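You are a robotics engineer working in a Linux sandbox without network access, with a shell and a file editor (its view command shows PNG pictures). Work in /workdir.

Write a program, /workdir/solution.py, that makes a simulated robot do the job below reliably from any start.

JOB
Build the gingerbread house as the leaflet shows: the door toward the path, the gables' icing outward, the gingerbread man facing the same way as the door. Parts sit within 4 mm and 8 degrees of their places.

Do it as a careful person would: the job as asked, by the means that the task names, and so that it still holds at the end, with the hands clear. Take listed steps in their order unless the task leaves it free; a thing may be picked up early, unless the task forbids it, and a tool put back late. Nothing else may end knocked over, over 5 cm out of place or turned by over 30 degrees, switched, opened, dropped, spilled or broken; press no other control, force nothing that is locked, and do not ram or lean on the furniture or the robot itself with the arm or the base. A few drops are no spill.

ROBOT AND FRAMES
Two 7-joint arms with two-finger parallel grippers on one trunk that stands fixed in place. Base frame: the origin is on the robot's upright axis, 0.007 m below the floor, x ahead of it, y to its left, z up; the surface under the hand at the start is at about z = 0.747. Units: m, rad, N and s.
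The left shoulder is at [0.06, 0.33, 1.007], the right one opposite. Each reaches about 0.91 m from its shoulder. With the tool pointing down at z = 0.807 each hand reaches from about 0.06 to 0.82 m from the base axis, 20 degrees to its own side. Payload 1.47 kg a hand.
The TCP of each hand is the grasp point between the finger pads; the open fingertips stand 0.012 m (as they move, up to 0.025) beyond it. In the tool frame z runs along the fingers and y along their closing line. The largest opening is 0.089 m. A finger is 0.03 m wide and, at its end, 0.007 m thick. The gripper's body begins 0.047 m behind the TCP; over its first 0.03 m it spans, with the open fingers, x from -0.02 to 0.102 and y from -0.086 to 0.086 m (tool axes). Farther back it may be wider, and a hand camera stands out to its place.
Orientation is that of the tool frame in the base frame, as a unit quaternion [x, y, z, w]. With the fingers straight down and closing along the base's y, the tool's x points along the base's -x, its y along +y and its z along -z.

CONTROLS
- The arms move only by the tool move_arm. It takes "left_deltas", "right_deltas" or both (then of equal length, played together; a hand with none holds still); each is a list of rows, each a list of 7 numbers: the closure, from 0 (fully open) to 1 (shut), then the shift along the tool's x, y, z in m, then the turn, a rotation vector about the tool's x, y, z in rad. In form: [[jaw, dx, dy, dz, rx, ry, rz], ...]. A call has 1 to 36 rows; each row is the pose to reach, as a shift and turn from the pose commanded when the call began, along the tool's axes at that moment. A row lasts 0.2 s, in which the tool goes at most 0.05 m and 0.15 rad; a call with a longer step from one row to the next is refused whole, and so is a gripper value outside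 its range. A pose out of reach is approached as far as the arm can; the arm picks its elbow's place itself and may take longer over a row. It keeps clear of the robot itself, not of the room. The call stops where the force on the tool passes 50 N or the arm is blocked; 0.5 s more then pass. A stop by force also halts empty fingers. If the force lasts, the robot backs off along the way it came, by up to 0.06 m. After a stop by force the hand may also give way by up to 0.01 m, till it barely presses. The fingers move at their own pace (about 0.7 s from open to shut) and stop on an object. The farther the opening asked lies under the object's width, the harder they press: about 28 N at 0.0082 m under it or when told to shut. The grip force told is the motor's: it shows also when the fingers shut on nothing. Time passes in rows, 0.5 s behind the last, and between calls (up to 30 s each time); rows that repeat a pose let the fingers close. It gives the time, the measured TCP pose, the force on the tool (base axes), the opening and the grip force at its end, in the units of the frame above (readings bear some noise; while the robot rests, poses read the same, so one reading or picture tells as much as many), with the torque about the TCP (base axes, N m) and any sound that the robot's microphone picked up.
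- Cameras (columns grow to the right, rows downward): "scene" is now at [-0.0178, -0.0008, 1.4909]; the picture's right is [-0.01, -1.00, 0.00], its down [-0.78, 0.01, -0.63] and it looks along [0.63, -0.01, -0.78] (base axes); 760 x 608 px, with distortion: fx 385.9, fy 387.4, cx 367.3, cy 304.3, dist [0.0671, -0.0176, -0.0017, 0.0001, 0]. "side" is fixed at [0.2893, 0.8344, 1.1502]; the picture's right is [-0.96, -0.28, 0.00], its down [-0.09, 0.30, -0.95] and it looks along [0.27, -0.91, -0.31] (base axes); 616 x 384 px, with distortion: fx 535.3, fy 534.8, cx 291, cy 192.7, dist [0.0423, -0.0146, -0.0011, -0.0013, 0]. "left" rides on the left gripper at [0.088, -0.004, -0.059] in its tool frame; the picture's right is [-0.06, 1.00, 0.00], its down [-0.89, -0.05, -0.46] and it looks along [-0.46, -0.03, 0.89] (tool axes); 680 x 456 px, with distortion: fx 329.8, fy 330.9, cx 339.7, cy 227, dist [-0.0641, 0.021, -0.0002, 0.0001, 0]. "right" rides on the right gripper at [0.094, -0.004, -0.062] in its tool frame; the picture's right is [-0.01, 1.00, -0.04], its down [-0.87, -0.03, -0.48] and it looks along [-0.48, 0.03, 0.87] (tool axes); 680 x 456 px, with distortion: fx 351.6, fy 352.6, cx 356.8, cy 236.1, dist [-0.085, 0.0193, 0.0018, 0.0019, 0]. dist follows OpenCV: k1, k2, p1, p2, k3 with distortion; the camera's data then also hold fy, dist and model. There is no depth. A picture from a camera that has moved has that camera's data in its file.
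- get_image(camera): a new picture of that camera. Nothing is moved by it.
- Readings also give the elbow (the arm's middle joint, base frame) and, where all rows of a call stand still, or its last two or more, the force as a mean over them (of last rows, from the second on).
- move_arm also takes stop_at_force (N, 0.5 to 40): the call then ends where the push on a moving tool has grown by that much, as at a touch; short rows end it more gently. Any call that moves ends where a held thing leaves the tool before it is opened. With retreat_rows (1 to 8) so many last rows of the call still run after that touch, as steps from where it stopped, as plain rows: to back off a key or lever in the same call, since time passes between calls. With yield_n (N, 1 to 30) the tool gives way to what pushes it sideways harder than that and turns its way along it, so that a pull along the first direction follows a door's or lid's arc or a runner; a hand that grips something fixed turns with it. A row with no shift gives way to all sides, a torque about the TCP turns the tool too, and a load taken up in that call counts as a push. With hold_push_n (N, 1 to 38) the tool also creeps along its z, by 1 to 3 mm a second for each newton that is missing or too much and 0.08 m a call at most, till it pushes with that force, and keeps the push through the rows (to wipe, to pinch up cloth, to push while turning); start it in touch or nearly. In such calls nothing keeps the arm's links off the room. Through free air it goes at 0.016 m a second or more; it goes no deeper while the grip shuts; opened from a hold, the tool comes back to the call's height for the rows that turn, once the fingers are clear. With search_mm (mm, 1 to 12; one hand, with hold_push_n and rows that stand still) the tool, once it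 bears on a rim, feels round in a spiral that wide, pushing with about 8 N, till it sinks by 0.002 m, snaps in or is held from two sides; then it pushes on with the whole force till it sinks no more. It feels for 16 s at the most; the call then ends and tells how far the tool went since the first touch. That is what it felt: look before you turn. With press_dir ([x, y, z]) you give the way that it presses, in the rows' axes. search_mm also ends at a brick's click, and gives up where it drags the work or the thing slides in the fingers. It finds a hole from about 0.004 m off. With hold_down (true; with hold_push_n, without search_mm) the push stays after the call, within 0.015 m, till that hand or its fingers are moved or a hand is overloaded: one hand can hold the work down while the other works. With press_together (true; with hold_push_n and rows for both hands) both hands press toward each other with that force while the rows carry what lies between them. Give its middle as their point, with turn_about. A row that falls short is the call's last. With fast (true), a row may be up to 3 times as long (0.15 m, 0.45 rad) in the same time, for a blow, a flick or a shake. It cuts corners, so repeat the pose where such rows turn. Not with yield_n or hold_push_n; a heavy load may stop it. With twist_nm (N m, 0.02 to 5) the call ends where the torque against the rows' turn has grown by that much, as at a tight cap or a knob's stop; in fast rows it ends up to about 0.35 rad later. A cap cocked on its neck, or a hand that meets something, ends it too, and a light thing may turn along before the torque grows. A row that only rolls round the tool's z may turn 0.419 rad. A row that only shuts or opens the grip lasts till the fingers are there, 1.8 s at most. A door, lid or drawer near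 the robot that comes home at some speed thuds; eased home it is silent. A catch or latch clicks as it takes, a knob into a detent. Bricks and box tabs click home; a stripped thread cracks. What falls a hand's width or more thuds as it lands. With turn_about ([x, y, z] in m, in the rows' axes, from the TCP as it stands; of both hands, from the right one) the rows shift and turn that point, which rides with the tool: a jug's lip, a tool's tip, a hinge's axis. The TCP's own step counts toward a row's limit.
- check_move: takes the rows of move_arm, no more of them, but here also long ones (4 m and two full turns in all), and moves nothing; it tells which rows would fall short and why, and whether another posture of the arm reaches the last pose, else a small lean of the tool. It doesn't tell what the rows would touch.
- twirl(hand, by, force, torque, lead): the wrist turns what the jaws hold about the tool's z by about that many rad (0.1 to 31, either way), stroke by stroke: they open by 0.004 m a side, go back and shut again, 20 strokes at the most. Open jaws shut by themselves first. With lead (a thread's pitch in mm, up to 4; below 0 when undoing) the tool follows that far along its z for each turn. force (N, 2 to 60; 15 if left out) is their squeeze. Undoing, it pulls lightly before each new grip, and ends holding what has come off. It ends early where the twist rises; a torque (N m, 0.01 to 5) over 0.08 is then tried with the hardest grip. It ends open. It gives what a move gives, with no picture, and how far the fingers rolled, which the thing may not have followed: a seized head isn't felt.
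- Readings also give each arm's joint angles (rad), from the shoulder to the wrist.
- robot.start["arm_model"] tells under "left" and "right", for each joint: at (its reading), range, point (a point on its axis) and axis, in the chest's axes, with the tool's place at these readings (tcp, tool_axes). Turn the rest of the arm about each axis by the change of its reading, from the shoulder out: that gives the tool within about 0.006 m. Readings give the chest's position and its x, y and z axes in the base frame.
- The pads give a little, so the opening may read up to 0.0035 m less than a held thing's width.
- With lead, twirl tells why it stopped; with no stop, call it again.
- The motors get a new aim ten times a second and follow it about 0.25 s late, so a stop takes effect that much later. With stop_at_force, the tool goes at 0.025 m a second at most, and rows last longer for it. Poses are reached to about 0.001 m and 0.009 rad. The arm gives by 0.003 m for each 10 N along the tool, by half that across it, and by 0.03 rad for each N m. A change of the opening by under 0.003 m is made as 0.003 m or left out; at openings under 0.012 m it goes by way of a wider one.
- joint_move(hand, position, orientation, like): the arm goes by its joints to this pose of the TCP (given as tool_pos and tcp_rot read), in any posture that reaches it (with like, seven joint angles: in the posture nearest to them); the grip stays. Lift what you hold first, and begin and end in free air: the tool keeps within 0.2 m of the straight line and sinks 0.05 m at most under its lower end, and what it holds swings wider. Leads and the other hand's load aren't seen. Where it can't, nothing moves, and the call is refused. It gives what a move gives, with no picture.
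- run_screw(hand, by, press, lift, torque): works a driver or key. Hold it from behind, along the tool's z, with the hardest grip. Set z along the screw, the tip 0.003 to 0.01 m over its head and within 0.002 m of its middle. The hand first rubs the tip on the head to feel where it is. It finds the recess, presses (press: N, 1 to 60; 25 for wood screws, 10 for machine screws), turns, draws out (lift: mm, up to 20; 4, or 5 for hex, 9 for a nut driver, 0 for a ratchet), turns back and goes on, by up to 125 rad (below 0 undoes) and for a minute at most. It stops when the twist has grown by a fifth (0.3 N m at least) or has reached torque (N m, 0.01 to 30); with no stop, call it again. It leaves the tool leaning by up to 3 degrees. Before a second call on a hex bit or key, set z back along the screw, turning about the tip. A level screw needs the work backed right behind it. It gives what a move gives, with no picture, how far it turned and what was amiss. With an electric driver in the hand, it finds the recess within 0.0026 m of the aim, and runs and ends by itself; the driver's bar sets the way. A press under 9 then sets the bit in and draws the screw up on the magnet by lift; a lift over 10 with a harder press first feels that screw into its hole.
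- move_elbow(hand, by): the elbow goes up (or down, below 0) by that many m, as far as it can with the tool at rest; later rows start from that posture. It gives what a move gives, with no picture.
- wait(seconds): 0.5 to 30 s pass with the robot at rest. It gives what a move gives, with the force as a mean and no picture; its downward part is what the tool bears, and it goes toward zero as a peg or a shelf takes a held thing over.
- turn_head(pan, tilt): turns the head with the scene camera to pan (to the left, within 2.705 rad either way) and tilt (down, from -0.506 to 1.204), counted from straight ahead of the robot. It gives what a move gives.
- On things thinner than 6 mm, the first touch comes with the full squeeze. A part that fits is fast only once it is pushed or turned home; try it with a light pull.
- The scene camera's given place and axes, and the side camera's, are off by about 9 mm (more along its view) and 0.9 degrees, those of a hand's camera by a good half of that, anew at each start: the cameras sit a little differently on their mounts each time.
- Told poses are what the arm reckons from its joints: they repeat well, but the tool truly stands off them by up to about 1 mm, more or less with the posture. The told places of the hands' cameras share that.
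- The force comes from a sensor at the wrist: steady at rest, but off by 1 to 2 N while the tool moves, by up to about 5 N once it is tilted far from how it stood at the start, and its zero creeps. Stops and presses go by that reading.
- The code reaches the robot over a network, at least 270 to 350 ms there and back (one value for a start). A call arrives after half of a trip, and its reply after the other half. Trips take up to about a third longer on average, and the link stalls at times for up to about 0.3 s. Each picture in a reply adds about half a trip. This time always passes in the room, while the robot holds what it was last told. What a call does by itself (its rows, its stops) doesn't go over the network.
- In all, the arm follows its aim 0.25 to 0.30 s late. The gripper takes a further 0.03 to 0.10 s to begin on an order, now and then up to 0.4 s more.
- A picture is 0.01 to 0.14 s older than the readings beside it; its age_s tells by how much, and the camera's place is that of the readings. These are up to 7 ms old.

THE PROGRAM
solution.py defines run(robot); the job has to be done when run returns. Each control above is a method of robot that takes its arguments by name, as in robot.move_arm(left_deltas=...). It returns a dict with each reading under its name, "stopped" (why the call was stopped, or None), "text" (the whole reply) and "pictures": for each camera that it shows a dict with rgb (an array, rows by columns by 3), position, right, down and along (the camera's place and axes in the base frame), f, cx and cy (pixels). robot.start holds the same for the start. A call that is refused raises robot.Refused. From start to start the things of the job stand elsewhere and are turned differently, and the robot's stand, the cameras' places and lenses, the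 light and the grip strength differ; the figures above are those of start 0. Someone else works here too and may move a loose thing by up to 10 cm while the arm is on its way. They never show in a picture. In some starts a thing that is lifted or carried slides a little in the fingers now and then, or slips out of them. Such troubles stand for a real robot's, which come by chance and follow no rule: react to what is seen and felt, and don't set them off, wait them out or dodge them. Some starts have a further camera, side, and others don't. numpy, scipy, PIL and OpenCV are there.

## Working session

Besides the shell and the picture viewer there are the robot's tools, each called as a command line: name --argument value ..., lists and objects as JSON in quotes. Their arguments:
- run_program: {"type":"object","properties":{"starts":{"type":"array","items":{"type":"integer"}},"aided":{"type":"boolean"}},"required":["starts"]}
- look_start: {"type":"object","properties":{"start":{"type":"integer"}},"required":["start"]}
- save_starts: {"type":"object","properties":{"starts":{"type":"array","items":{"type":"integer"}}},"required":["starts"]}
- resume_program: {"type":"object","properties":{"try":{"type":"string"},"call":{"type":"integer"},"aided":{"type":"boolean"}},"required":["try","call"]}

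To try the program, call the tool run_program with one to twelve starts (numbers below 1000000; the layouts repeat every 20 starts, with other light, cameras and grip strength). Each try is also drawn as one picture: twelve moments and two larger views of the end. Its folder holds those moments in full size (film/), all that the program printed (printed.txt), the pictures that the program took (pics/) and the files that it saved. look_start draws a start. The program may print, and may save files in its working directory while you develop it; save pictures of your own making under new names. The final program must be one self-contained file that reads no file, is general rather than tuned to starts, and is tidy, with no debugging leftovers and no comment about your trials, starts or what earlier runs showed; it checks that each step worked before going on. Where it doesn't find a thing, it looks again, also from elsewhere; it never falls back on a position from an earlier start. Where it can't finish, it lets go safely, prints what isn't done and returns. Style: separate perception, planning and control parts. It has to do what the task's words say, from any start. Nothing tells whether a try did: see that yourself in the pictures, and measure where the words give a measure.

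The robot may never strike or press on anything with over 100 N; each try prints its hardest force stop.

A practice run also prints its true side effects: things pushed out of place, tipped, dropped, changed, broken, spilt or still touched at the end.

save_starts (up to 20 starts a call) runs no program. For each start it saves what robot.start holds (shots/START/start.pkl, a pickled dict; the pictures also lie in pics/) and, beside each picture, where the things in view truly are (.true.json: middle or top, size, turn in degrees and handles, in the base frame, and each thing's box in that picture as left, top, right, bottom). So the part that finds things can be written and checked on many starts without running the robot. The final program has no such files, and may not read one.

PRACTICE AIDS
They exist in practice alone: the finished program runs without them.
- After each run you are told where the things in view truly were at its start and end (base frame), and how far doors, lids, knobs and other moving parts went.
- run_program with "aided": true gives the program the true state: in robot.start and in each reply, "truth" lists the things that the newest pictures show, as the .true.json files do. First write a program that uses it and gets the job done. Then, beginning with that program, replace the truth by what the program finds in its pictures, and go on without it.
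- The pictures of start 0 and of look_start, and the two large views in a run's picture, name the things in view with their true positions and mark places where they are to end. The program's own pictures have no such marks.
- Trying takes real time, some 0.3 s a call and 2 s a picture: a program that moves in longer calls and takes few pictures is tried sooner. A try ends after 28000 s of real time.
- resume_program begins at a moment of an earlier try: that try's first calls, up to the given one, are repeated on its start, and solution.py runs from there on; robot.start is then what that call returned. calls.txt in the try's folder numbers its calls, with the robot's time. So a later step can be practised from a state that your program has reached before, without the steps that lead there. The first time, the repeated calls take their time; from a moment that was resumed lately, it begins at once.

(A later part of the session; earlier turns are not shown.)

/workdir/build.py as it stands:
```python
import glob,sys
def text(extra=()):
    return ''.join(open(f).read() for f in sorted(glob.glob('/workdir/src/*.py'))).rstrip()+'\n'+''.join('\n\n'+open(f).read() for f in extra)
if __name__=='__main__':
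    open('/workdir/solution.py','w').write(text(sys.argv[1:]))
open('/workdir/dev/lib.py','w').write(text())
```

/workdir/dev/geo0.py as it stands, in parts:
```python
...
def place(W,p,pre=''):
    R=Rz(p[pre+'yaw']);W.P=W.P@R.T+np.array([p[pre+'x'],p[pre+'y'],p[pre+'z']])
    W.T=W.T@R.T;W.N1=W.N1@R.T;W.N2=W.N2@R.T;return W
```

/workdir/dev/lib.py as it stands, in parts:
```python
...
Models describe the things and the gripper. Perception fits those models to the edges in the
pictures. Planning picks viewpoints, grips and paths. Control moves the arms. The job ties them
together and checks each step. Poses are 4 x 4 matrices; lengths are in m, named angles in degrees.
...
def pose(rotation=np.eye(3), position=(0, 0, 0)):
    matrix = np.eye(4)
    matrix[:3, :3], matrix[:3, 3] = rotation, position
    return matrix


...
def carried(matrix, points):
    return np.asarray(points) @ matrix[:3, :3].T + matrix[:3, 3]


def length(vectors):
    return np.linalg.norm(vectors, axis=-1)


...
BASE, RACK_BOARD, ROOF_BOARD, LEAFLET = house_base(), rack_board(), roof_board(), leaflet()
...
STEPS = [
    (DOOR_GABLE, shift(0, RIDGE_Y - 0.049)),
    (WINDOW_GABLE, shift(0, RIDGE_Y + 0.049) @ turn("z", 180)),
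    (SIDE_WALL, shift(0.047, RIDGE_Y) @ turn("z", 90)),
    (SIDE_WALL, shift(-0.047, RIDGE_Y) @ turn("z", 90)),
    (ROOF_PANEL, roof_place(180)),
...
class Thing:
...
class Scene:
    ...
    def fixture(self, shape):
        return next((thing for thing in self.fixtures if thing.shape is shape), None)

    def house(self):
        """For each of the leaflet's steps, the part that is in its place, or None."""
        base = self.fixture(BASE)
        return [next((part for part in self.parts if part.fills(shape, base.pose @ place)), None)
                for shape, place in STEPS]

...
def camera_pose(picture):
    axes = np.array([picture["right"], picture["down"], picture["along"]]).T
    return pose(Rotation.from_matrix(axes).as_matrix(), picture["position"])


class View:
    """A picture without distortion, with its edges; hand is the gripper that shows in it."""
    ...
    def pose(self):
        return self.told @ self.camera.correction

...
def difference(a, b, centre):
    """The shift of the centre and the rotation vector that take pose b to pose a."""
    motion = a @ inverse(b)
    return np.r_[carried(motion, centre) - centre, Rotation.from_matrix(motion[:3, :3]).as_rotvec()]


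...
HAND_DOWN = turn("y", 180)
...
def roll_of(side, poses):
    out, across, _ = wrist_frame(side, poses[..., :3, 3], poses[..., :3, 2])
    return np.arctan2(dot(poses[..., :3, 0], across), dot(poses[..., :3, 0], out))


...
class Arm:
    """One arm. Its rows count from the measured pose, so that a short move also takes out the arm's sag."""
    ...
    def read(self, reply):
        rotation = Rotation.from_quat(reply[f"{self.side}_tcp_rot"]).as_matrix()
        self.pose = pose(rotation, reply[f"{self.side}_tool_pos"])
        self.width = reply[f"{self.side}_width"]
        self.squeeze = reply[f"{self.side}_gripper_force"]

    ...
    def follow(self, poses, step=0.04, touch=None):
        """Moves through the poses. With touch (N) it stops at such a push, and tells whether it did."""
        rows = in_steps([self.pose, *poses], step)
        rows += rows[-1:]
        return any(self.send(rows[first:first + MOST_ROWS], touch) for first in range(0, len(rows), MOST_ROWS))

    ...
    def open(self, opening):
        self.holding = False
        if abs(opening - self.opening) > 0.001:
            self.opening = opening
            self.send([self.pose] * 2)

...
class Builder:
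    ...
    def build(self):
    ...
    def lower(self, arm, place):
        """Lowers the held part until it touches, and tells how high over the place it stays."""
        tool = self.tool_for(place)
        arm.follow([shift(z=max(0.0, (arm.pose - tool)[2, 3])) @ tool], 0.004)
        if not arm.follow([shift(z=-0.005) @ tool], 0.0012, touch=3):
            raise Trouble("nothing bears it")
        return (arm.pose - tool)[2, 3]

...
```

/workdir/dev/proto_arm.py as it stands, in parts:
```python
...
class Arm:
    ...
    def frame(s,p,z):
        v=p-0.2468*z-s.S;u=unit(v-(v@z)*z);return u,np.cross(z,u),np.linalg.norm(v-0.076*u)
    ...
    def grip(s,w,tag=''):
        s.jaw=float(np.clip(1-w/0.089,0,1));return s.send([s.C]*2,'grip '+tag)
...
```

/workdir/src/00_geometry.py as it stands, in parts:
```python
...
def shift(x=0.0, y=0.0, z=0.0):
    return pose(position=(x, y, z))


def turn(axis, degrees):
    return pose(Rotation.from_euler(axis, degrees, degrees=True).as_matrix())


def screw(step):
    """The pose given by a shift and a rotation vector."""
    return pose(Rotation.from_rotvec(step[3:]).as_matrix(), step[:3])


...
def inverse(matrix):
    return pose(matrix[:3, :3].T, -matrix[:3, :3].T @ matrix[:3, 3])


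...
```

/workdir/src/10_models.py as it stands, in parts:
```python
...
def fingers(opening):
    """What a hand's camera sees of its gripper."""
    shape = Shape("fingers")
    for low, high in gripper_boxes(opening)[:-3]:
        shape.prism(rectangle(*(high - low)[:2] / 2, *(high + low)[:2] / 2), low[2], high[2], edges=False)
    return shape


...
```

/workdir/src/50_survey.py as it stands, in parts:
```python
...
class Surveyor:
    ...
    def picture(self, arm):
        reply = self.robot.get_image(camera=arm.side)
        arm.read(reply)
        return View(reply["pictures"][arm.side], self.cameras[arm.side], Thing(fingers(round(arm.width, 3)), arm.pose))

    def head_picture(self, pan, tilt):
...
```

```bash
cd /workdir && cat > dev/trace.py <<'E'
import pickle as _pk, time as _time, traceback as _tb
np.set_printoptions(precision=1,suppress=True,linewidth=200)
_LOG=[];_S=dict(t=0,n=0,truth=None,echo=False)
def log(*a):
    s='%4d %5.0f '%(_S['n'],_S['t'])+' '.join(map(str,a));_LOG.append(s)
    if _S['echo']: print(s)
class Recorder:
    def __init__(s,robot): s.r=robot;s.start=robot.start;s.Refused=robot.Refused;s.rec=[('start',{},s.pack(robot.start))]
    def pack(s,rep):
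        rep=dict(rep);rep['pictures']={k:dict(p,rgb=cv2.imencode('.png',p['rgb'],[cv2.IMWRITE_PNG_COMPRESSION,1])[1]) for k,p in (rep.get('pictures') or {}).items()};return rep
    def __getattr__(s,name):
        def f(**kw):
            _S['n']+=1
            try: rep=getattr(s.r,name)(**kw)
            except s.Refused as e: s.rec.append((name,kw,str(e)));log('REFUSED',e);raise
            s.rec.append((name,kw,s.pack(rep)));_S['t']=rep.get('time',_S['t'])
            if name=='get_image': _S['truth']=rep.get('truth')
            if name=='check_move' and 'fall short' in rep['text']: log('veto',rep['text'][:150])
            if name!='check_move':
                snd=[l for l in rep['text'].split('\n') if 'sound' in l.lower() or 'heard' in l.lower()]
                if snd or (rep.get('stopped') and 'as much as' not in rep['stopped']) or 'out of reach' in rep['text']: log('!!',rep.get('stopped'),snd,'OOR' if 'out of reach' in rep['text'] else '')
            return rep
        return f
def _vs(thing):
    c=[t for t in _S['truth'] or [] if t['name'].split()[-1]==thing.shape.name.split()[-1]]
    if not c: return ''
    t=min(c,key=lambda t:length(t['centre']-thing.middle))
    return 'TRUTH-me %s tilt %d/%.1f'%(((t['centre']-thing.middle)@thing.pose[:3,:3]*1e3),t.get('tilt',0),np.degrees(np.arccos(min(1,thing.pose[2,2]))))
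def _d(a,b,c,R):
    d=difference(a,b,c);return '%s %s'%(d[:3]@R*1e3,np.degrees(d[3:]@R))
def _wrap(cls,name):
    def deco(g):
        f=getattr(cls,name) if cls else globals()[name]
        def h(*a,**k): return g(f,*a,**k)
        setattr(cls,name,h) if cls else globals().__setitem__(name,h)
    return deco
@_wrap(Builder,'plan')
def _(f,s,step,*a):
    log('=====',step,STEPS[step][0].name);t=_time.time();part,m=f(s,step,*a);T=m.origin@m.grip.tool;U=m.entry[-1]@m.grip.tool
    log('plan',m.side,'w%.0f pen%.1f tilt %.0f>%.0f'%(m.grip.width*1e3,m.grip.penalty,np.degrees(np.arccos(-T[2,2].clip(-1,1))),np.degrees(np.arccos(-U[2,2].clip(-1,1)))),'from',part.middle*1e3,'' if m.final else 'REGRIP %s'%(m.entry[-1][:3,3]*1e3),'%.0fs'%(_time.time()-t));return part,m
@_wrap(None,'refitted')
def _(f,th,views,others):
    r=f(th,views,others);log('  refit',th.shape.name,len(views),'%.2f'%r.score,_d(r.pose,th.pose,th.middle,th.pose[:3,:3]),_vs(r));return r
@_wrap(None,'fitted_in_hand')
def _(f,th,view,others):
    r=f(th,view,others);log('  hand','%.2f'%r.score,_d(r.pose,th.pose,th.middle,th.pose[:3,:3]),_vs(r));return r
@_wrap(Surveyor,'confirm_base')
def _(f,s,views,*a):
    b=s.scene.fixture(BASE);P=b.pose;r=f(s,views,*a);log('  base',r,_d(b.pose,P,b.middle,P[:3,:3]));return r
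@_wrap(Builder,'lower')
def _(f,s,arm,place):
    r=f(s,arm,place);log('  lower %.1f'%(r*1e3),'err',_d(arm.pose@s.held.pose,place,place[:3,3],place[:3,:3]));return r
@_wrap(Arm,'close_on')
def _(f,s,w):
    r=f(s,w);log('  close',r,s.width,s.squeeze);return r
@_wrap(Surveyor,'scan')
def _(f,s,frame,*a):
    old=list(s.scene.parts);t=_time.time();r=f(s,frame,*a)
    log('scan',frame[:3,3]*1e3,'%.0fs'%(_time.time()-t),'lost',[p.shape.name for p in old if p not in s.scene.parts])
    for p in s.scene.parts:
        if p not in old: log('  found',p.shape.name,p.middle*1e3,'up',p.pose[2,:3].round(2).tolist(),'%.1f'%p.score)
    return r
@_wrap(Trouble,'__init__')
def _(f,s,*a): log('TROUBLE',*a);return f(s,*a)
@_wrap(Builder,'finish')
def _(f,s):
    b=s.scene.fixture(BASE)
    if b:
        for (sh,pl),p in zip(STEPS,s.scene.house()):
            if p: log('final',sh.name,(p.middle-carried(b.pose@pl,sh.middle))@b.pose[:3,:3]*1e3)
    return f(s)
_run=run
def run(robot):
    r=Recorder(robot);t=_time.time()
    try: _run(r)
    except Exception: log(_tb.format_exc());print(_tb.format_exc()[-600:])
    finally:
        log('END real %.0f'%(_time.time()-t));open('log.txt','w').write('\n'.join(_LOG)+'\n');_pk.dump(r.rec,open('rec.pkl','wb'))
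E
cat > dev/replay.py <<'E'
import pickle,cv2,sys,glob
class End(BaseException): pass
class Replay:
    class Refused(Exception): pass
    def __init__(s,name,stop=None):
        s.rec=pickle.load(open(glob.glob(f'/workdir/runs/{name}/rec.pkl')[0],'rb'));s.k=0;s.start=s.unpack(s.rec[0][2]);s.stop=stop
    def unpack(s,rep): return dict(rep,pictures={k:dict(p,rgb=cv2.imdecode(p['rgb'],1)) for k,p in rep['pictures'].items()})
    def __getattr__(s,name):
        def f(**kw):
            s.k+=1
            if s.k>=len(s.rec) or s.rec[s.k][0]!=name or s.k==s.stop: raise End(s.k)
            rep=s.rec[s.k][2]
            if isinstance(rep,str): raise s.Refused(rep)
            return s.unpack(rep)
        return f
def load(name,stop=None,echo=False,patch=None):
    """replays; returns globals, builder, traceback frames"""
    src=open(f'/workdir/runs/{name}/solution.py').read() if patch=='old' else open('/workdir/dev/lib.py').read()+open('/workdir/dev/trace.py').read()
    import types;m=types.ModuleType('sol');sys.modules['sol']=m;g=m.__dict__;exec(src,g);g['_S']['echo']=echo
    if callable(patch): patch(g)
    r=g['Recorder'](Replay(name,stop));r.pack=lambda x:None;b=g['Builder'](r)
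    try: b.build()
    except End as e: print('replay ends',e)
    except g['Trouble'] as e: print('trouble',e)
    return g,b
if __name__=='__main__': load(sys.argv[1],int(sys.argv[2]) if len(sys.argv)>2 else None,True)
E
python3 build.py dev/trace.py; python3 -c "import ast;ast.parse(open('solution.py').read())"
```

```text
(no output)
```

run_program --starts '[3]' --aided true

```text
start 3: the program ran to its end; ended at 26 s after 11 calls; force stops 0; side effects: none; picture: runs/019_start3/film.png
truly, at the start (base frame, m): house base middle [0.479, -0.007, 0.758], turned -80.0 degrees; door gable middle [0.507, 0.231, 0.808], turned -78.0 degrees; window gable middle [0.463, 0.243, 0.808], turned -85.0 degrees; side wall middle [0.352, 0.233, 0.789], turned 95.0 degrees; roof panel middle [0.398, -0.254, 0.769], turned 108.0 degrees; side wall middle [0.383, 0.243, 0.789], turned 102.0 degrees; roof panel middle [0.534, -0.207, 0.769], turned -85.0 degrees; gingerbread chimney middle [0.401, -0.367, 0.776], turned 51.0 degrees; gingerbread tree middle [0.303, 0.186, 0.792], turned 95.0 degrees; gingerbread man middle [0.313, 0.256, 0.789], turned 102.0 degrees; peppermint stick middle [0.462, -0.327, 0.783], turned 99.0 degrees; peppermint stick middle [0.562, -0.287, 0.783], turned -38.0 degrees; gingerbread board middle [0.414, 0.239, 0.756], turned -85.0 degrees; roof board middle [0.475, -0.263, 0.758], turned -82.0 degrees; gingerbread leaflet middle [0.775, -0.037, 0.879], turned -90.0 degrees
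truly, at the end (base frame, m): house base middle [0.479, -0.007, 0.758], turned -80.0 degrees; door gable middle [0.507, 0.231, 0.808], turned -78.0 degrees; window gable middle [0.463, 0.243, 0.808], turned -85.0 degrees; side wall middle [0.352, 0.233, 0.789], turned 95.0 degrees; roof panel middle [0.398, -0.254, 0.769], turned 108.0 degrees; side wall middle [0.383, 0.243, 0.789], turned 102.0 degrees; roof panel middle [0.534, -0.207, 0.769], turned -85.0 degrees; gingerbread chimney middle [0.401, -0.367, 0.776], turned 51.0 degrees; gingerbread tree middle [0.303, 0.186, 0.792], turned 95.0 degrees; gingerbread man middle [0.313, 0.256, 0.789], turned 102.0 degrees; peppermint stick middle [0.462, -0.327, 0.783], turned 99.0 degrees; peppermint stick middle [0.562, -0.287, 0.783], turned -38.0 degrees; roof board middle [0.475, -0.263, 0.758], turned -82.0 degrees; gingerbread leaflet middle [0.775, -0.037, 0.879], turned -90.0 degrees; gingerbread board middle [0.414, 0.239, 0.756], turned -85.0 degrees
e
    views += self.look(side, base.middle, slant, home + outward * azimuth, distance, -outward * roll)
             ~~~~~~~~~^^^^^^^^^^^^^^^^^^^^^^^^^^^^^^^^^^^^^^^^^^^^^^^^^^^^^^^^^^^^^^^^^^^^^^^^^^^^^^^
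  File "solution.py", line 1574, in look
    return [self.picture(arm)]
            ~~~~~~~~~~~~^^^^^
  File "solution.py", line 1559, in picture
    arm.read(reply)
    ~~~~~~~~^^^^^^^
  File "solution.py", line 1450, in read
    rotation = Rotation.from_quat(reply[f"{self.side}_tcp_rot"]).as_matrix()
                                  ~~~~~^^^^^^^^^^^^^^^^^^^^^^^^
KeyError: 'right_tcp_rot'
```

```bash
cd /workdir && python3 - <<'E'
import pickle
r=pickle.load(open('runs/019_start3/rec.pkl','rb'))
print(r[-1][2].keys(), r[-1][2]['text'][:600]);print(r[-2][2].keys());print(r[-2][2]['text'])
E
python3 - <<'E'
p='/workdir/src/50_survey.py';s=open(p).read()
s=s.replace('''        reply = self.robot.get_image(camera=arm.side)
        arm.read(reply)
        return View(reply["pictures"][arm.side], self.cameras[arm.side], Thing(fingers(round(arm.width, 3)), arm.pose))
''','''        picture = self.robot.get_image(camera=arm.side)["pictures"][arm.side]
        arm.pose = camera_pose(picture) @ inverse(self.mounts[arm.side])
        return View(picture, self.cameras[arm.side], Thing(fingers(round(arm.width, 3)), arm.pose))
''')
open(p,'w').write(s)
E
python3 build.py dev/trace.py
```

```text
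dict_keys(['stopped', 'text', 'taken', 'truth', 'pictures']) taken
dict_keys(['stopped', 'text', 'time', 'left_tool_pos', 'left_tcp_rot', 'left_wrist_force', 'left_ft_torque', 'left_width', 'left_gripper_force', 'left_joint angles', 'left_elbow', 'right_tool_pos', 'right_tcp_rot', 'right_wrist_force', 'right_ft_torque', 'right_width', 'right_gripper_force', 'right_joint angles', 'right_elbow', "right joints allow a turn about the tool's z of", 'chest position', 'chest axes', 'head pan, tilt', 'truth', 'pictures'])
time: 25.4
left_tool_pos: [0.2995, 0.4997, 1.0694]
left_tcp_rot: [0.82, -0.573, -0.002, 0.001]
left_wrist_force: [0.7, 0.1, -0.4]
left_ft_torque: [-0.01, 0.11, 0.0]
left_width: 0.0889
left_gripper_force: 0.1
left_joint angles: [0.559, -0.969, -0.691, 2.258, -0.56, 1.707, -1.182]
left_elbow: [-0.1081, 0.4741, 1.2061]
right_tool_pos: [0.4528, -0.0626, 0.9642]
right_tcp_rot: [-0.595, 0.795, -0.039, 0.111]
right_wrist_force: [-0.3, -0.4, -0.3]
right_ft_torque: [0.07, -0.03, 0.0]
right_width: 0.0889
right_gripper_force: 0.0
right_joint angles: [-0.096, -0.168, 0.696, 2.258, 0.051, 0.785, 2.431]
right_elbow: [0.0539, -0.2961, 1.3031]
right joints allow a turn about the tool's z of: [1.222, -5.585]
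chest position: [0.0001, 0.0001, 1.0071]
chest axes: [[1.0, 0.0, 0.0], [0.0, 1.0, 0.0], [0.0, 0.0, 1.0]]
head pan, tilt: [0.0, 0.901]
```

run_program --starts '[3]' --aided true

```text
start 3: the program ran to its end; ended at 311 s after 178 calls; force stops 0; side effects: none; picture: runs/020_start3/film.png
truly, at the start (base frame, m): house base middle [0.479, -0.007, 0.758], turned -80.0 degrees; door gable middle [0.507, 0.231, 0.808], turned -78.0 degrees; window gable middle [0.463, 0.243, 0.808], turned -85.0 degrees; side wall middle [0.352, 0.233, 0.789], turned 95.0 degrees; roof panel middle [0.398, -0.254, 0.769], turned 108.0 degrees; side wall middle [0.383, 0.243, 0.789], turned 102.0 degrees; roof panel middle [0.534, -0.207, 0.769], turned -85.0 degrees; gingerbread chimney middle [0.401, -0.367, 0.776], turned 51.0 degrees; gingerbread tree middle [0.303, 0.186, 0.792], turned 95.0 degrees; gingerbread man middle [0.313, 0.256, 0.789], turned 102.0 degrees; peppermint stick middle [0.462, -0.327, 0.783], turned 99.0 degrees; peppermint stick middle [0.562, -0.287, 0.783], turned -38.0 degrees; gingerbread board middle [0.414, 0.239, 0.756], turned -85.0 degrees; roof board middle [0.475, -0.263, 0.758], turned -82.0 degrees; gingerbread leaflet middle [0.775, -0.037, 0.879], turned -90.0 degrees
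truly, at the end (base frame, m): house base middle [0.479, -0.007, 0.758], turned -80.0 degrees; door gable middle [0.46, -0.01, 0.809], turned -80.0 degrees; window gable middle [0.557, 0.007, 0.809], turned 100.0 degrees; side wall middle [0.352, 0.233, 0.789], turned 95.0 degrees; roof panel middle [0.398, -0.254, 0.769], turned 108.0 degrees; side wall middle [0.383, 0.243, 0.789], turned 102.0 degrees; roof panel middle [0.534, -0.207, 0.769], turned -85.0 degrees; gingerbread chimney middle [0.401, -0.367, 0.776], turned 51.0 degrees; gingerbread tree middle [0.303, 0.186, 0.792], turned 95.0 degrees; gingerbread man middle [0.313, 0.256, 0.789], turned 102.0 degrees; peppermint stick middle [0.462, -0.327, 0.783], turned 99.0 degrees; peppermint stick middle [0.562, -0.287, 0.783], turned -38.0 degrees; gingerbread board middle [0.414, 0.239, 0.756], turned -85.0 degrees; roof board middle [0.475, -0.263, 0.758], turned -82.0 degrees
Stopped: the side wall cannot be gripped where it is.
Not in place: side wall, side wall, roof panel, roof panel, chimney, gingerbread man, tree, peppermint stick, peppermint stick
```

```bash
cd /workdir && cat runs/020_start3/log.txt
```

```text
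  60   101 scan [ 475.5 -263.   755.7] 178s lost []
  60   101   found peppermint stick [ 561.9 -286.5  781.8] up [0.01, -0.0, 1.0] 0.0
  60   101   found roof panel [ 397.8 -253.3  767.8] up [-0.01, -0.01, 1.0] 0.0
  60   101   found roof panel [ 533.9 -206.1  768.1] up [-0.01, 0.01, 1.0] 0.0
  60   101   found chimney [ 400.7 -367.2  774.4] up [-0.0, 0.0, 1.0] 0.0
  60   101   found peppermint stick [ 462.2 -327.2  781.9] up [0.0, -0.01, 1.0] 0.0
  60   101   found side wall [ 413.6 -248.5  748.8] up [0.02, -1.0, 0.01] 0.0
  60   101   found side wall [ 710.9 -148.5  789.1] up [-0.91, -0.41, -0.09] 0.0
  86   167 scan [413.  237.7 753.4] 52s lost []
  86   167   found window gable [463.4 243.4 807.3] up [-0.0, 0.01, 1.0] 167.3
  86   167   found door gable [507.1 231.  807.4] up [-0.0, 0.0, 1.0] 217.9
  86   167   found tree [303.2 186.3 791.3] up [0.0, -0.01, 1.0] 0.0
  86   167   found gingerbread man [313.3 256.3 788.6] up [0.01, 0.0, 1.0] 18.2
  86   167 ===== 0 door gable
  87   167 plan left w8 pen0.0 tilt 0>0 from [507.1 231.  807.4]  5s
  91   180   refit door gable 1 1.19 [-0.  -0.3 -0. ] [-0.7 -0.  -0.4] TRUTH-me [-0.   0.3  0.6] tilt 0/0.7
  93   183   refit door gable 1 1.19 [-0.1  0.3  0. ] [0.7 0.1 0.1] TRUTH-me [ 0.1 -0.   0.6] tilt 0/0.3
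  95   187   close True 0.0082 14.6
  99   194   base True [0.2 0.1 0.1] [-0.   0.  -0.1]
  99   194   hand 1.06 [-0.1  0.1 -0. ] [-0.2  0.1 -0.1] TRUTH-me [0.1 0.1 0.8] tilt 1/0.4
 101   196   base True [-0.1  0.   0.1] [-0.  0. -0.]
 101   196   hand 1.17 [-0.  0. -0.] [-0.   0.1 -0. ] TRUTH-me [0.3 0.2 0.6] tilt 1/0.4
 103   200   lower 9.6 err [0.2 0.4 9.6] [ 0.  -0.1  0.1]
 105   202   base True [ 0.  -0.1  0. ] [-0.  0. -0.]
 105   202   hand 1.16 [-0.  -0.1 -0. ] [-0.1  0.  -0. ] TRUTH-me [0.8 0.1 0.5] tilt 1/0.1
 107   206   lower 11.1 err [ 0.8 -0.2 11.1] [-0.1 -0.1  0. ]
 109   207   base True [-0.1  0.2  0. ] [-0.  0.  0.]
 109   207   hand 1.17 [ 0. -0. -0.] [-0. -0. -0.] TRUTH-me [ 0.4 -0.2  0.2] tilt 0/0.3
 111   214   lower 0.7 err [ 0.5 -0.3  0.7] [-0.2 -0.1  0. ]
 117   222   base True [ 0.1 -0.   0. ] [-0.  0.  0.]
 117   222   refit door gable 2 1.24 [-0.7  0.1 -0.3] [0.1 0.  0.1] TRUTH-me [0.6 0.1 0.9] tilt 0/0.1
 117   222 ===== 1 window gable
 118   222 veto left hand would fall short: row 14, 15, 16, 17, 18, 19, 20, 21, 22, 23, 24, 25, 26, 27, 28 (row 14: joint 7 at its end (1 is at the shoulder); short b
 119   222 veto left hand would fall short: row 24, 25, 26, 27, 28, 29, 30, 31, 32, 33, 34, 35, 36 (row 24: joint 7 at its end (1 is at the shoulder); short by 0.003 
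 120   222 veto left hand would fall short: row 14, 15, 16, 17, 18, 19, 20, 21, 22, 23, 24, 25, 26, 27 (row 14: joint 7 at its end (1 is at the shoulder); short by 0.
 121   222 veto left hand would fall short: row 24, 25, 26, 27, 28, 29, 30, 31, 32, 33, 34, 35, 36 (row 24: joint 7 at its end (1 is at the shoulder); short by 0.002 
 122   222 veto right hand would fall short: row 8, 9, 10, 11, 12, 13, 14, 15, 16, 17, 18, 19, 20, 21, 22, 23, 24, 25, 26, 27, 28, 29, 30, 31, 32, 33, 34, 35, 36 (row
 123   222 veto right hand would fall short: row 8, 9, 10, 11, 12, 13, 14, 15, 16, 17, 18, 19, 20, 21, 22, 23, 24, 25, 26, 27, 28, 29, 30, 31, 32, 33, 34, 35, 36 (row
 124   222 veto left hand would fall short: row 14, 15, 16, 17, 18, 19, 20, 21, 22, 23, 24, 25, 26 (row 14: joint 7 at its end (1 is at the shoulder); short by 0.002 
 125   222 veto left hand would fall short: row 12, 13, 14, 15, 16, 17, 18, 19, 20, 21, 22, 23, 24, 25 (row 12: joint 7 at its end (1 is at the shoulder); short by 0.
 126   222 veto left hand would fall short: row 18, 19, 20, 21, 22, 23, 24, 25, 26, 27, 28, 29, 30, 31, 32, 33, 34, 35, 36 (row 18: joint 7 at its end (1 is at the sh
 127   222 veto left hand would fall short: row 19, 20, 21, 22, 23, 24, 25, 26, 27, 28, 29, 30, 31, 32, 33, 34, 35, 36 (row 19: joint 7 at its end (1 is at the should
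 128   222 veto left hand would fall short: row 13, 14, 15, 16, 17, 18, 19, 20, 21, 22, 23, 24, 25, 26, 27 (row 13: joint 7 at its end (1 is at the shoulder); short b
 129   222 veto left hand would fall short: row 16, 17, 18, 19, 20, 21, 22, 23, 24, 25, 26, 27, 28, 29, 30, 31, 32, 33 (row 16: joint 7 at its end (1 is at the should
 130   222 veto left hand would fall short: row 19, 20, 21, 22, 23, 24, 25, 26, 27, 28, 29, 30, 31, 32, 33, 34, 35, 36 (row 19: joint 7 at its end (1 is at the should
 131   222 veto left hand would fall short: row 15, 16, 17, 18, 19, 20, 21, 22, 23, 24, 25, 26, 27, 28, 29, 30 (row 15: joint 7 at its end (1 is at the shoulder); sho
 132   222 veto left hand would fall short: row 16, 17, 18, 19, 20, 21, 22, 23, 24, 25, 26, 27, 28, 29, 30, 31 (row 16: joint 7 at its end (1 is at the shoulder); sho
 133   222 plan left w8 pen0.0 tilt 0>0 from [463.4 243.4 807.3] REGRIP [610.  180.  745.6] 20s
 136   233   refit window gable 1 1.27 [ 0.   0.  -0.1] [-0.4 -0.  -0. ] TRUTH-me [ 0.3 -0.4  0.8] tilt 0/0.1
 138   235   refit window gable 1 1.26 [-0.2 -0.3 -0. ] [-0.2 -0.1  0. ] TRUTH-me [ 0.6 -0.1  0.8] tilt 0/0.1
 140   240   close True 0.0082 13.1
 144   246   hand 1.30 [-2.9 -0.3 -4.4] [ 0.2  3.1 -0.3] TRUTH-me [3.2 0.5 5.6] tilt 0/2.9
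 146   248   hand 1.22 [ 0.  -0.1 -0. ] [-0.   0.   0.1] TRUTH-me [3.5 0.6 5.7] tilt 3/0.2
 148   255   lower -2.5 err [ 0.3  0.6 -2.5] [ 0.3  0.1 -0.2]
 154   262   base True [-0.2  0.4  0.2] [-0.   0.   0.1]
 154   262   refit window gable 2 1.02 [1.6 0.  0. ] [-0.8  0.2 -0.2] TRUTH-me [-0.2  0.3  0.8] tilt 0/0.8
 154   262 ===== 1 window gable
 155   262 plan left w8 pen0.0 tilt 1>0 from [610.8 178.6 798.2]  1s
 158   268   refit window gable 1 1.23 [ 0.   0.4 -0. ] [0.6 0.  0.2] TRUTH-me [-0.3 -0.1  0.8] tilt 0/0.3
 160   270   refit window gable 1 1.12 [ 0.1  0.2 -0.1] [0.1 0.  0. ] TRUTH-me [-0.4 -0.3  0.9] tilt 0/0.3
 162   275   close True 0.0074 22.6
 166   284   base True [-0.8  0.1  0.1] [ 0.  -0.  -0.2]
 166   284   hand 1.18 [-0.6 -0.4 -5.7] [-0.1 -0.9 -0. ] TRUTH-me [0.6 0.2 6.4] tilt 0/0.8
 168   286   base True [0.1 0.2 0.1] [ 0. -0.  0.]
 168   286   hand 1.01 [-1.2 -0.2 -3.1] [ 0.1  2.2 -0.2] TRUTH-me [1.5 0.6 9.4] tilt 0/1.9
 170   292   lower 1.1 err [-1.3  0.1  1.1] [-0.2  0.5  0.1]
 176   300   base True [ 0.4  0.  -0.1] [-0. -0.  0.]
 176   300   refit door gable 2 1.03 [ 0.3 -0.4 -0.2] [-0.3  0.  -0.4] TRUTH-me [ 0.8 -0.1  0.8] tilt 0/0.2
 176   300   refit window gable 2 1.02 [-0.6  0.5 -0.2] [ 0.  -0.1 -0.2] TRUTH-me [-0.5  0.5  0.7] tilt 0/0.1
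 176   300 ===== 2 side wall
 176   300 TROUBLE the side wall cannot be gripped where it is
 176   300 final door gable [-0.4 -0.8 -0.4]
 176   300 final window gable [ 0.6 -0.  -0.2]
 178   311 END real 440
```

```bash
cd /workdir/dev && python3 - <<'E'
import pickle
from lib import *
np.set_printoptions(precision=2,suppress=True,linewidth=200)
r=pickle.load(open('../runs/020_start3/rec.pkl','rb'))
print(r[0][2]['arm_model']['left']['range'])
for k,(n,kw,rep) in enumerate(r):
    if n=='move_arm' and 'left_deltas' in kw and k>25:
        P=pose(Rotation.from_quat(rep['left_tcp_rot']).as_matrix(),rep['left_tool_pos'])
        print(k,len(kw['left_deltas']),'roll %.2f'%roll_of('left',P),np.array(rep['left_joint angles']),P[:3,3]*100,rep['left_wrist_force'],(rep['stopped'] or '')[:150])
for k in(118,119,122): print(r[k][2]['text'])
E
```

```text
[[-3.05433, 3.05433], [-2.02458, 2.05949], [-3.05433, 3.05433], [-0.05236, 3.15905], [-3.05433, 3.05433], [-1.65806, 3.10669], [-3.05433, 3.05433]]
27 22 roll -0.03 [ 0.3   0.12  0.43  1.86 -0.15  1.02  0.14] [48.17 -1.1  99.75] [0.6, -0.1, -0.3] 
30 4 roll 0.01 [ 0.31 -0.27  0.33  2.5   0.26  0.43 -0.2 ] [43.86  4.94 96.33] [0.5, 0.3, -0.2] 
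33 19 roll 2.20 [ 0.29  0.32  0.19  1.65  0.31  1.25 -2.41] [51.77  2.41 97.22] [0.6, 0.3, -0.1] 
36 16 roll 1.84 [-0.33 -0.65 -0.2   2.3  -0.12  1.48 -1.7 ] [ 30.    50.08 107.07] [0.4, -0.1, -0.2] 
64 12 roll 2.14 [ 0.27 -0.91 -0.04  2.77  0.12  1.16 -2.25] [30.53 24.22 97.31] [0.3, -0.1, 0.3] 
67 4 roll 2.11 [ 0.28 -0.22 -0.11  2.24  0.14  1.34 -2.25] [40.06 23.71 96.94] [0.6, 0.3, -0.5] 
70 14 roll 0.66 [ 0.16 -0.14 -0.02  2.2   0.15  1.4  -0.81] [40.04 24.89 95.81] [0.6, 0.0, 0.1] 
73 18 roll -1.28 [-0.17 -0.67  0.23  2.65  0.31  1.02  1.02] [37.73 27.85 96.81] [0.7, -0.1, -0.1] 
76 8 roll -2.24 [-0.37 -0.95  1.2   2.73  0.24  0.7   2.06] [38.05 17.95 92.39] [0.6, -0.2, -0.3] 
79 7 roll -2.14 [-1.54 -0.59  1.8   1.79  0.19  1.47  1.98] [48.46 17.06 96.15] [0.7, -0.1, -0.2] 
82 14 roll -0.50 [-2.24 -0.52  2.25  1.52  0.27  1.58  0.3 ] [55.34 23.66 96.45] [0.2, -0.1, -0.3] 
85 11 roll 0.20 [-1.79  0.49  2.58  2.48 -0.74  1.26  0.42] [37.71 17.73 96.17] [0.4, 0.2, -0.5] 
88 2 roll 0.20 [-1.79  0.49  2.58  2.48 -0.74  1.26  0.42] [37.76 17.76 96.16] [0.7, -0.1, -0.3] 
90 8 roll 1.14 [-1.24  0.27  1.52  2.16 -0.33  0.99 -0.89] [50.61 23.07 91.53] [0.7, -0.3, 0.3] 
92 4 roll 1.15 [-1.12  0.31  1.4   2.17 -0.37  0.96 -0.87] [50.83 23.08 89.49] [0.3, -0.3, 0.3] 
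94 6 roll 1.15 [-1.01  0.36  1.28  2.22 -0.46  0.87 -0.81] [50.62 23.14 86.05] [0.4, -0.2, 0.1] 
95 2 roll 1.15 [-1.01  0.36  1.28  2.22 -0.46  0.87 -0.81] [50.63 23.15 86.06] [0.5, -0.4, 0.1] 
96 5 roll 1.15 [-1.07  0.32  1.34  2.2  -0.41  0.91 -0.85] [50.68 23.13 87.74] [0.7, -0.1, -0.9] 
98 17 roll 0.68 [-0.26  0.52  1.1   1.92 -0.55  1.04 -0.3 ] [45.93 -0.91 88.59] [0.5, 0.2, -0.9] 
100 3 roll 0.68 [-0.26  0.53  1.09  1.93 -0.55  1.02 -0.3 ] [45.97 -0.91 87.81] [0.4, -0.4, -0.5] 
102 2 roll 0.69 [-0.26  0.53  1.1   1.93 -0.56  1.01 -0.31] [45.97 -1.02 87.82] [0.6, 0.2, -0.8] 
103 20 roll 0.68 [-0.25  0.54  1.08  1.94 -0.57  1.   -0.29] [45.96 -0.93 87.12] [0.4, 0.2, -0.4] stopped in row 9 (left hand): the force on the tool changed by as much as was asked; the commanded pose now lies on the row's line, as far along as th
104 3 roll 0.68 [-0.26  0.52  1.09  1.93 -0.55  1.02 -0.3 ] [45.95 -0.97 87.97] [0.7, -0.2, -0.8] 
106 2 roll 0.68 [-0.25  0.53  1.09  1.93 -0.55  1.02 -0.3 ] [45.97 -1.16 87.92] [0.8, -0.1, -0.7] 
107 20 roll 0.68 [-0.24  0.54  1.08  1.94 -0.56  1.   -0.29] [45.97 -1.2  87.27] [0.2, -0.1, 0.4] stopped in row 7 (left hand): the force on the tool changed by as much as was asked; the commanded pose now lies on the row's line, as far along as th
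108 3 roll 0.68 [-0.24  0.53  1.08  1.93 -0.56  1.02 -0.3 ] [45.95 -1.12 87.89] [0.3, 0.0, -0.9] 
110 2 roll 0.69 [-0.27  0.52  1.1   1.94 -0.55  1.01 -0.31] [45.85 -0.82 87.85] [0.3, -0.3, -0.7] 
111 20 roll 0.68 [-0.24  0.54  1.06  1.96 -0.57  0.98 -0.29] [45.92 -0.77 86.24] [0.7, -0.1, 0.2] stopped in row 18 (left hand): the force on the tool changed by as much as was asked; the commanded pose now lies on the row's line, as far along as t
112 2 roll 0.68 [-0.24  0.54  1.06  1.96 -0.57  0.98 -0.29] [45.91 -0.77 86.24] [0.8, -0.1, 0.0] 
113 6 roll 0.68 [-0.3   0.46  1.14  1.9  -0.47  1.08 -0.36] [45.87 -0.73 91.71] [0.2, -0.1, -0.5] 
116 14 roll 2.01 [-0.86  0.42  1.83  2.23 -0.87  0.93 -1.4 ] [41.12 -1.19 95.42] [0.8, -0.4, -0.3] 
135 13 roll 1.26 [-1.49  0.6   1.84  2.3  -0.65  1.11 -0.76] [46.32 24.33 91.52] [0.7, -0.2, 0.2] 
137 4 roll 1.26 [-1.45  0.58  1.77  2.33 -0.67  1.06 -0.74] [46.3  24.35 89.45] [0.5, -0.1, 0.2] 
139 6 roll 1.27 [-1.36  0.55  1.63  2.36 -0.69  0.96 -0.75] [46.35 24.38 86.07] [1.0, 0.0, 0.0] 
140 2 roll 1.27 [-1.36  0.55  1.63  2.36 -0.69  0.96 -0.75] [46.35 24.37 86.07] [0.7, 0.0, -0.1] 
141 5 roll 1.27 [-1.41  0.56  1.7   2.34 -0.67  1.   -0.76] [46.32 24.36 87.71] [0.2, -0.1, -1.0] 
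143 15 roll 0.78 [-0.57  0.7   1.06  1.71 -0.67  1.13 -0.36] [61.04 17.97 87.76] [0.7, -0.7, -0.7] 
145 2 roll 0.79 [-0.61  0.7   1.07  1.76 -0.66  1.07 -0.37] [61.04 18.02 87.28] [0.4, -0.7, -0.8] 
147 2 roll 0.78 [-0.62  0.7   1.07  1.76 -0.65  1.06 -0.37] [61.03 18.08 87.28] [0.2, -0.3, -0.6] 
148 20 roll 0.79 [-0.61  0.73  1.06  1.78 -0.7   1.03 -0.34] [61.06 18.01 85.36] [0.1, 0.1, 0.5] stopped in row 19 (left hand): the force on the tool changed by as much as was asked; the commanded pose now lies on the row's line, as far along as t
149 2 roll 0.79 [-0.61  0.73  1.06  1.78 -0.7   1.03 -0.34] [61.06 18.   85.36] [0.2, -0.3, 0.0] 
150 6 roll 0.79 [-0.65  0.65  1.13  1.73 -0.62  1.12 -0.4 ] [60.95 18.28 90.88] [0.7, -0.3, 0.1] 
153 13 roll -0.43 [-0.92  0.55  1.08  1.8  -0.06  1.04  0.47] [60.61 25.31 93.36] [0.9, -0.2, 0.0] 
157 13 roll 0.78 [-0.57  0.69  1.09  1.65 -0.64  1.22 -0.39] [61.18 17.9  90.57] [0.3, -0.4, -0.1] 
159 4 roll 0.78 [-0.56  0.71  1.07  1.68 -0.67  1.17 -0.37] [61.21 17.83 88.6 ] [0.5, 0.2, 0.4] 
161 6 roll 0.78 [-0.55  0.74  1.02  1.72 -0.7   1.09 -0.34] [61.12 17.91 85.08] [0.1, -0.3, 0.1] 
162 2 roll 0.78 [-0.55  0.74  1.02  1.72 -0.7   1.09 -0.34] [61.13 17.91 85.1 ] [0.2, 0.0, -0.1] 
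163 5 roll 0.78 [-0.56  0.73  1.06  1.71 -0.7   1.13 -0.35] [61.15 17.88 86.78] [0.3, -0.4, -1.0] 
165 28 roll -2.33 [ 0.12  0.55  0.56  1.61 -0.32  1.07  2.53] [55.78  0.77 88.59] [0.5, -0.2, -0.7] 
167 2 roll -2.32 [ 0.11  0.55  0.56  1.63 -0.32  1.05  2.52] [55.69  0.92 88.42] [0.4, 0.2, -0.9] 
169 2 roll -2.34 [ 0.14  0.56  0.55  1.6  -0.34  1.09  2.55] [55.72  0.9  88.4 ] [0.5, -0.6, -0.6] 
170 17 roll -2.34 [ 0.14  0.57  0.54  1.62 -0.34  1.05  2.55] [55.68  0.79 87.16] [0.4, -0.9, -0.1] stopped in row 14 (left hand): the force on the tool changed by as much as was asked; the commanded pose now lies on the row's line, as far along as t
171 2 roll -2.34 [ 0.14  0.57  0.54  1.62 -0.34  1.05  2.55] [55.69  0.8  87.17] [0.7, 0.0, 0.0] 
172 6 roll -2.34 [ 0.15  0.51  0.55  1.54 -0.29  1.18  2.52] [55.69  0.73 92.7 ] [0.6, -0.5, -0.4] 
175 16 roll -0.50 [-0.17  0.7   0.92  1.35 -0.34  1.4   0.7 ] [57.91  3.95 95.81] [0.6, 0.3, 0.4] 
178 16 roll 1.84 [-0.92 -0.65  0.21  2.31  0.13  1.48 -1.99] [ 29.92  50.03 106.85] [0.4, -0.3, -0.1] 
left hand would fall short: row 14, 15, 16, 17, 18, 19, 20, 21, 22, 23, 24, 25, 26, 27, 28 (row 14: joint 7 at its end (1 is at the shoulder); short by 0.003 m and 1.449 rad; another posture of the arm reaches the last pose)
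left hand would fall short: row 24, 25, 26, 27, 28, 29, 30, 31, 32, 33, 34, 35, 36 (row 24: joint 7 at its end (1 is at the shoulder); short by 0.003 m and 1.641 rad; another posture of the arm reaches the last pose)
right hand would fall short: row 8, 9, 10, 11, 12, 13, 14, 15, 16, 17, 18, 19, 20, 21, 22, 23, 24, 25, 26, 27, 28, 29, 30, 31, 32, 33, 34, 35, 36 (row 8: the arm would meet the other arm; short by 0.062 m and 0.017 rad; another posture of the arm reaches the last pose)
```

```bash
cd /workdir/dev && python3 - <<'E'
import pickle
from lib import *
np.set_printoptions(precision=2,suppress=True,linewidth=200)
r=pickle.load(open('../runs/020_start3/rec.pkl','rb'))
def tp(rep): return pose(Rotation.from_quat(rep['left_tcp_rot']).as_matrix(),rep['left_tool_pos'])
M=inverse(tp(r[0][2]))@camera_pose(r[0][2]['pictures']['left'])
P=None
for k,(n,kw,rep) in enumerate(r):
    if n=='move_arm':
        Q=tp(rep)
        if 87<k<114 or 160<k<172:
            d=np.array(kw['left_deltas'][-1]);print(k,len(kw['left_deltas']),'cmd',P[:3,:3]@d[1:4]*1e3,np.degrees(P[:3,:3]@d[4:]),'got',difference(Q,P,P[:3,3])*([1e3]*3+[57.3]*3),'pos',Q[:3,3]*1e3,kw.get('stop_at_force'),np.array(rep['left_elbow']))
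        P=Q
    if n=='get_image' and 'left' in rep['pictures']:
        Q=camera_pose(rep['pictures']['left'])@inverse(M)
        if 87<k<114 or 160<k<172: print(k,'   pic',difference(Q,P,P[:3,3])*([1e3]*3+[57.3]*3))
        P=Q
print(r[103][2]['stopped'])
print(min(rep['left_elbow'][2] for n,kw,rep in r if n=='move_arm'))
E
```

```text
88 2 cmd [0. 0. 0.] [0. 0. 0.] got [ 0.11  0.18 -0.25  0.02  0.1  -0.13] pos [377.6 177.6 961.6] None [0.07 0.43 1.29]
90 8 cmd [129.51  52.89 -46.13] [-13.23  22.49 -35.27] got [128.5   53.1  -46.3  -13.74  22.43 -35.11] pos [506.1 230.7 915.3] None [0.14 0.39 1.29]
91    pic [-0.11 -0.24  0.09  0.13 -0.08  0.05]
92 4 cmd [  1.77   0.33 -19.93] [ 0.14  0.61 -0.67] got [  2.31   0.34 -20.49  -0.02   0.58  -0.62] pos [508.3 230.8 894.9] 4 [0.15 0.4  1.28]
93    pic [ 0.04 -0.06 -0.03  0.01 -0.05  0.12]
94 6 cmd [ -1.31   0.08 -34.42] [ 0.35 -0.55 -0.04] got [ -2.14   0.66 -34.37   0.52  -0.39  -0.45] pos [506.2 231.4 860.5] 4 [0.16 0.4  1.28]
95 2 cmd [0. 0. 0.] [0. 0. 0.] got [0.1 0.1 0.1 0.  0.  0. ] pos [506.3 231.5 860.6] None [0.16 0.4  1.28]
96 5 cmd [-0. -0. 17.] [0. 0. 0.] got [ 0.5 -0.2 16.8  0.   0.   0. ] pos [506.8 231.3 877.4] None [0.15 0.4  1.28]
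98 17 cmd [ -47.43 -240.49    8.94] [-0.47 -0.22 -1.01] got [ -47.5  -240.4     8.5    -0.19   -0.59   -0.9 ] pos [459.3  -9.1 885.9] None [0.23 0.33 1.25]
99    pic [ 0.02 -0.37  0.51 -0.01  0.02  0.04]
100 3 cmd [ 0.02  0.02 -7.95] [-0.33  0.18 -0.16] got [ 0.38  0.37 -8.31 -0.53  0.59 -0.04] pos [459.7  -9.1 878.1] 4 [0.24 0.33 1.25]
101    pic [-0.02  0.21  0.56  0.04 -0.06  0.04]
102 2 cmd [-0.39 -0.46  0.  ] [ 0.12 -0.38 -0.12] got [ 0.02 -1.31 -0.46 -0.07 -0.51 -0.61] pos [459.7 -10.2 878.2] None [0.24 0.33 1.25]
103 20 cmd [ -0.41   0.85 -21.62] [0.18 0.13 0.49] got [-0.1   0.9  -7.    0.07  0.09  0.57] pos [459.6  -9.3 871.2] 3 [0.24 0.33 1.25]
104 3 cmd [0.   0.   7.38] [0. 0. 0.] got [-0.1 -0.4  8.5  0.   0.   0. ] pos [459.5  -9.7 879.7] None [0.23 0.33 1.25]
105    pic [-0.16  0.31  0.13  0.01 -0.05  0.07]
106 2 cmd [ 0.26 -1.98 -0.  ] [ 0.12 -0.01 -0.12] got [ 0.36 -2.21 -0.63 -0.01  0.05 -0.07] pos [459.7 -11.6 879.2] None [0.23 0.33 1.25]
107 20 cmd [ -0.1    0.23 -22.57] [ 0.13 -0.07 -0.05] got [ 0.  -0.4 -6.5  0.   0.   0. ] pos [459.7 -12.  872.7] 3 [0.24 0.33 1.25]
108 3 cmd [0.   0.   5.93] [0. 0. 0.] got [-0.2   0.8   6.2   0.48  0.04  0.  ] pos [459.5 -11.2 878.9] None [0.24 0.33 1.25]
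109    pic [ 0.19  0.09  0.17 -0.03 -0.11  0.04]
110 2 cmd [-0.62  3.74 -0.  ] [-0.27 -0.04 -0.06] got [-1.19  2.91 -0.57 -0.45  0.07 -0.62] pos [458.5  -8.2 878.5] None [0.23 0.33 1.25]
111 20 cmd [  0.57   0.83 -21.84] [ 0.18 -0.1   0.55] got [  0.7    0.5  -16.1    0.07   0.09   0.57] pos [459.2  -7.7 862.4] 3 [0.24 0.33 1.24]
112 2 cmd [0. 0. 0.] [0. 0. 0.] got [-0.1 -0.  -0.   0.   0.   0. ] pos [459.1  -7.7 862.4] None [0.24 0.33 1.24]
113 6 cmd [-0.17  0.14 55.  ] [0. 0. 0.] got [-0.4  0.4 54.7  0.   0.   0. ] pos [458.7  -7.3 917.1] None [0.22 0.33 1.26]
161 6 cmd [ -0.64   0.02 -35.14] [0.06 0.01 0.08] got [ -1.02   0.44 -35.5   -0.01   0.16  -0.03] pos [611.2 179.1 850.8] 4 [0.27 0.41 1.2 ]
162 2 cmd [0. 0. 0.] [0. 0. 0.] got [0.1 0.  0.2 0.  0.  0. ] pos [611.3 179.1 851. ] None [0.27 0.41 1.2 ]
163 5 cmd [-0. -0. 17.] [0. 0. 0.] got [ 0.2 -0.3 16.8  0.   0.   0. ] pos [611.5 178.8 867.8] None [0.27 0.41 1.21]
165 28 cmd [ -53.87 -171.15   18.67] [  0.49  -0.2  160.6 ] got [ -53.7  -171.1    18.1     0.42    0.04  160.66] pos [557.8   7.7 885.9] None [0.25 0.28 1.23]
166    pic [ 0.07 -0.09  0.38  0.06  0.01 -0.09]
167 2 cmd [-0.8   2.03 -1.99] [-0.77 -0.01 -0.08] got [-0.97  1.59 -2.08 -0.47  0.03 -0.07] pos [556.9   9.2 884.2] 4 [0.25 0.28 1.23]
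168    pic [ 0.25 -0.12  0.2  -0.02 -0.02  0.06]
169 2 cmd [ 0.03 -0.71  0.  ] [1.91 0.26 0.12] got [ 0.05 -0.08 -0.4   2.06 -0.04  0.26] pos [557.2   9.  884. ] None [0.25 0.28 1.23]
170 17 cmd [ -0.03  -0.63 -18.53] [-0.15  0.3  -0.14] got [ -0.4   -1.1  -12.4   -0.57   0.03   0.  ] pos [556.8   7.9 871.6] 3 [0.25 0.28 1.23]
171 2 cmd [0. 0. 0.] [0. 0. 0.] got [0.1 0.1 0.1 0.  0.  0. ] pos [556.9   8.  871.7] None [0.25 0.28 1.23]
stopped in row 9 (left hand): the force on the tool changed by as much as was asked; the commanded pose now lies on the row's line, as far along as the tool got
1.1928
```

```bash
cd /workdir && cat > dev/probe1.py <<'E'
def run(robot):
    np.set_printoptions(precision=1,suppress=True,linewidth=200)
    a=Arm(robot,'left');out=[]
    for unwrap in (0,1):
        rows=[];prev=np.zeros(3)
        for ang in np.linspace(0,-4.2,30)[1:]:
            v=np.array([0,0,ang if unwrap or ang>-np.pi else ang+2*np.pi]);rows.append([0.5,0,0,0,*map(float,v)])
        for sg in (1,-1):
            print(unwrap,sg,robot.check_move(left_deltas=[r[:6]+[sg*r[6]] for r in rows])['text'][-150:])
    a.opening=.02
    T=shift(.46,0,.95)@turn('z',-140)@HAND_DOWN
    a.follow([T]);C=None
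    def rd(rep): return pose(Rotation.from_quat(rep['left_tcp_rot']).as_matrix(),rep['left_tool_pos'])
    for i in range(4): C=rd(robot.wait(seconds=1))
    rng=np.random.default_rng(0)
    for i in range(16):
        d=np.r_[rng.normal(0,.001,2),[0,0,.008,-.008][i%4],rng.normal(0,.004,3)]
        n=1 if i%4<2 else 3
        rep=robot.move_arm(left_deltas=[[.77,*map(float,d*(k+1)/n)] for k in range(n)]);C=C@screw(d)
        f=lambda P:(carried(P,[0,0,.08])-carried(C,[0,0,.08]))*1e3
        s=[str(d[:3]*1e3),str(f(rd(rep)))]
        for j in range(4): rep=robot.wait(seconds=.5);s.append(str(f(rd(rep))))
        print(' '.join(s),np.degrees(difference(rd(rep),C,C[:3,3])[3:]),rep['time'])
E
python3 build.py dev/probe1.py
```

```text
(no output)
```

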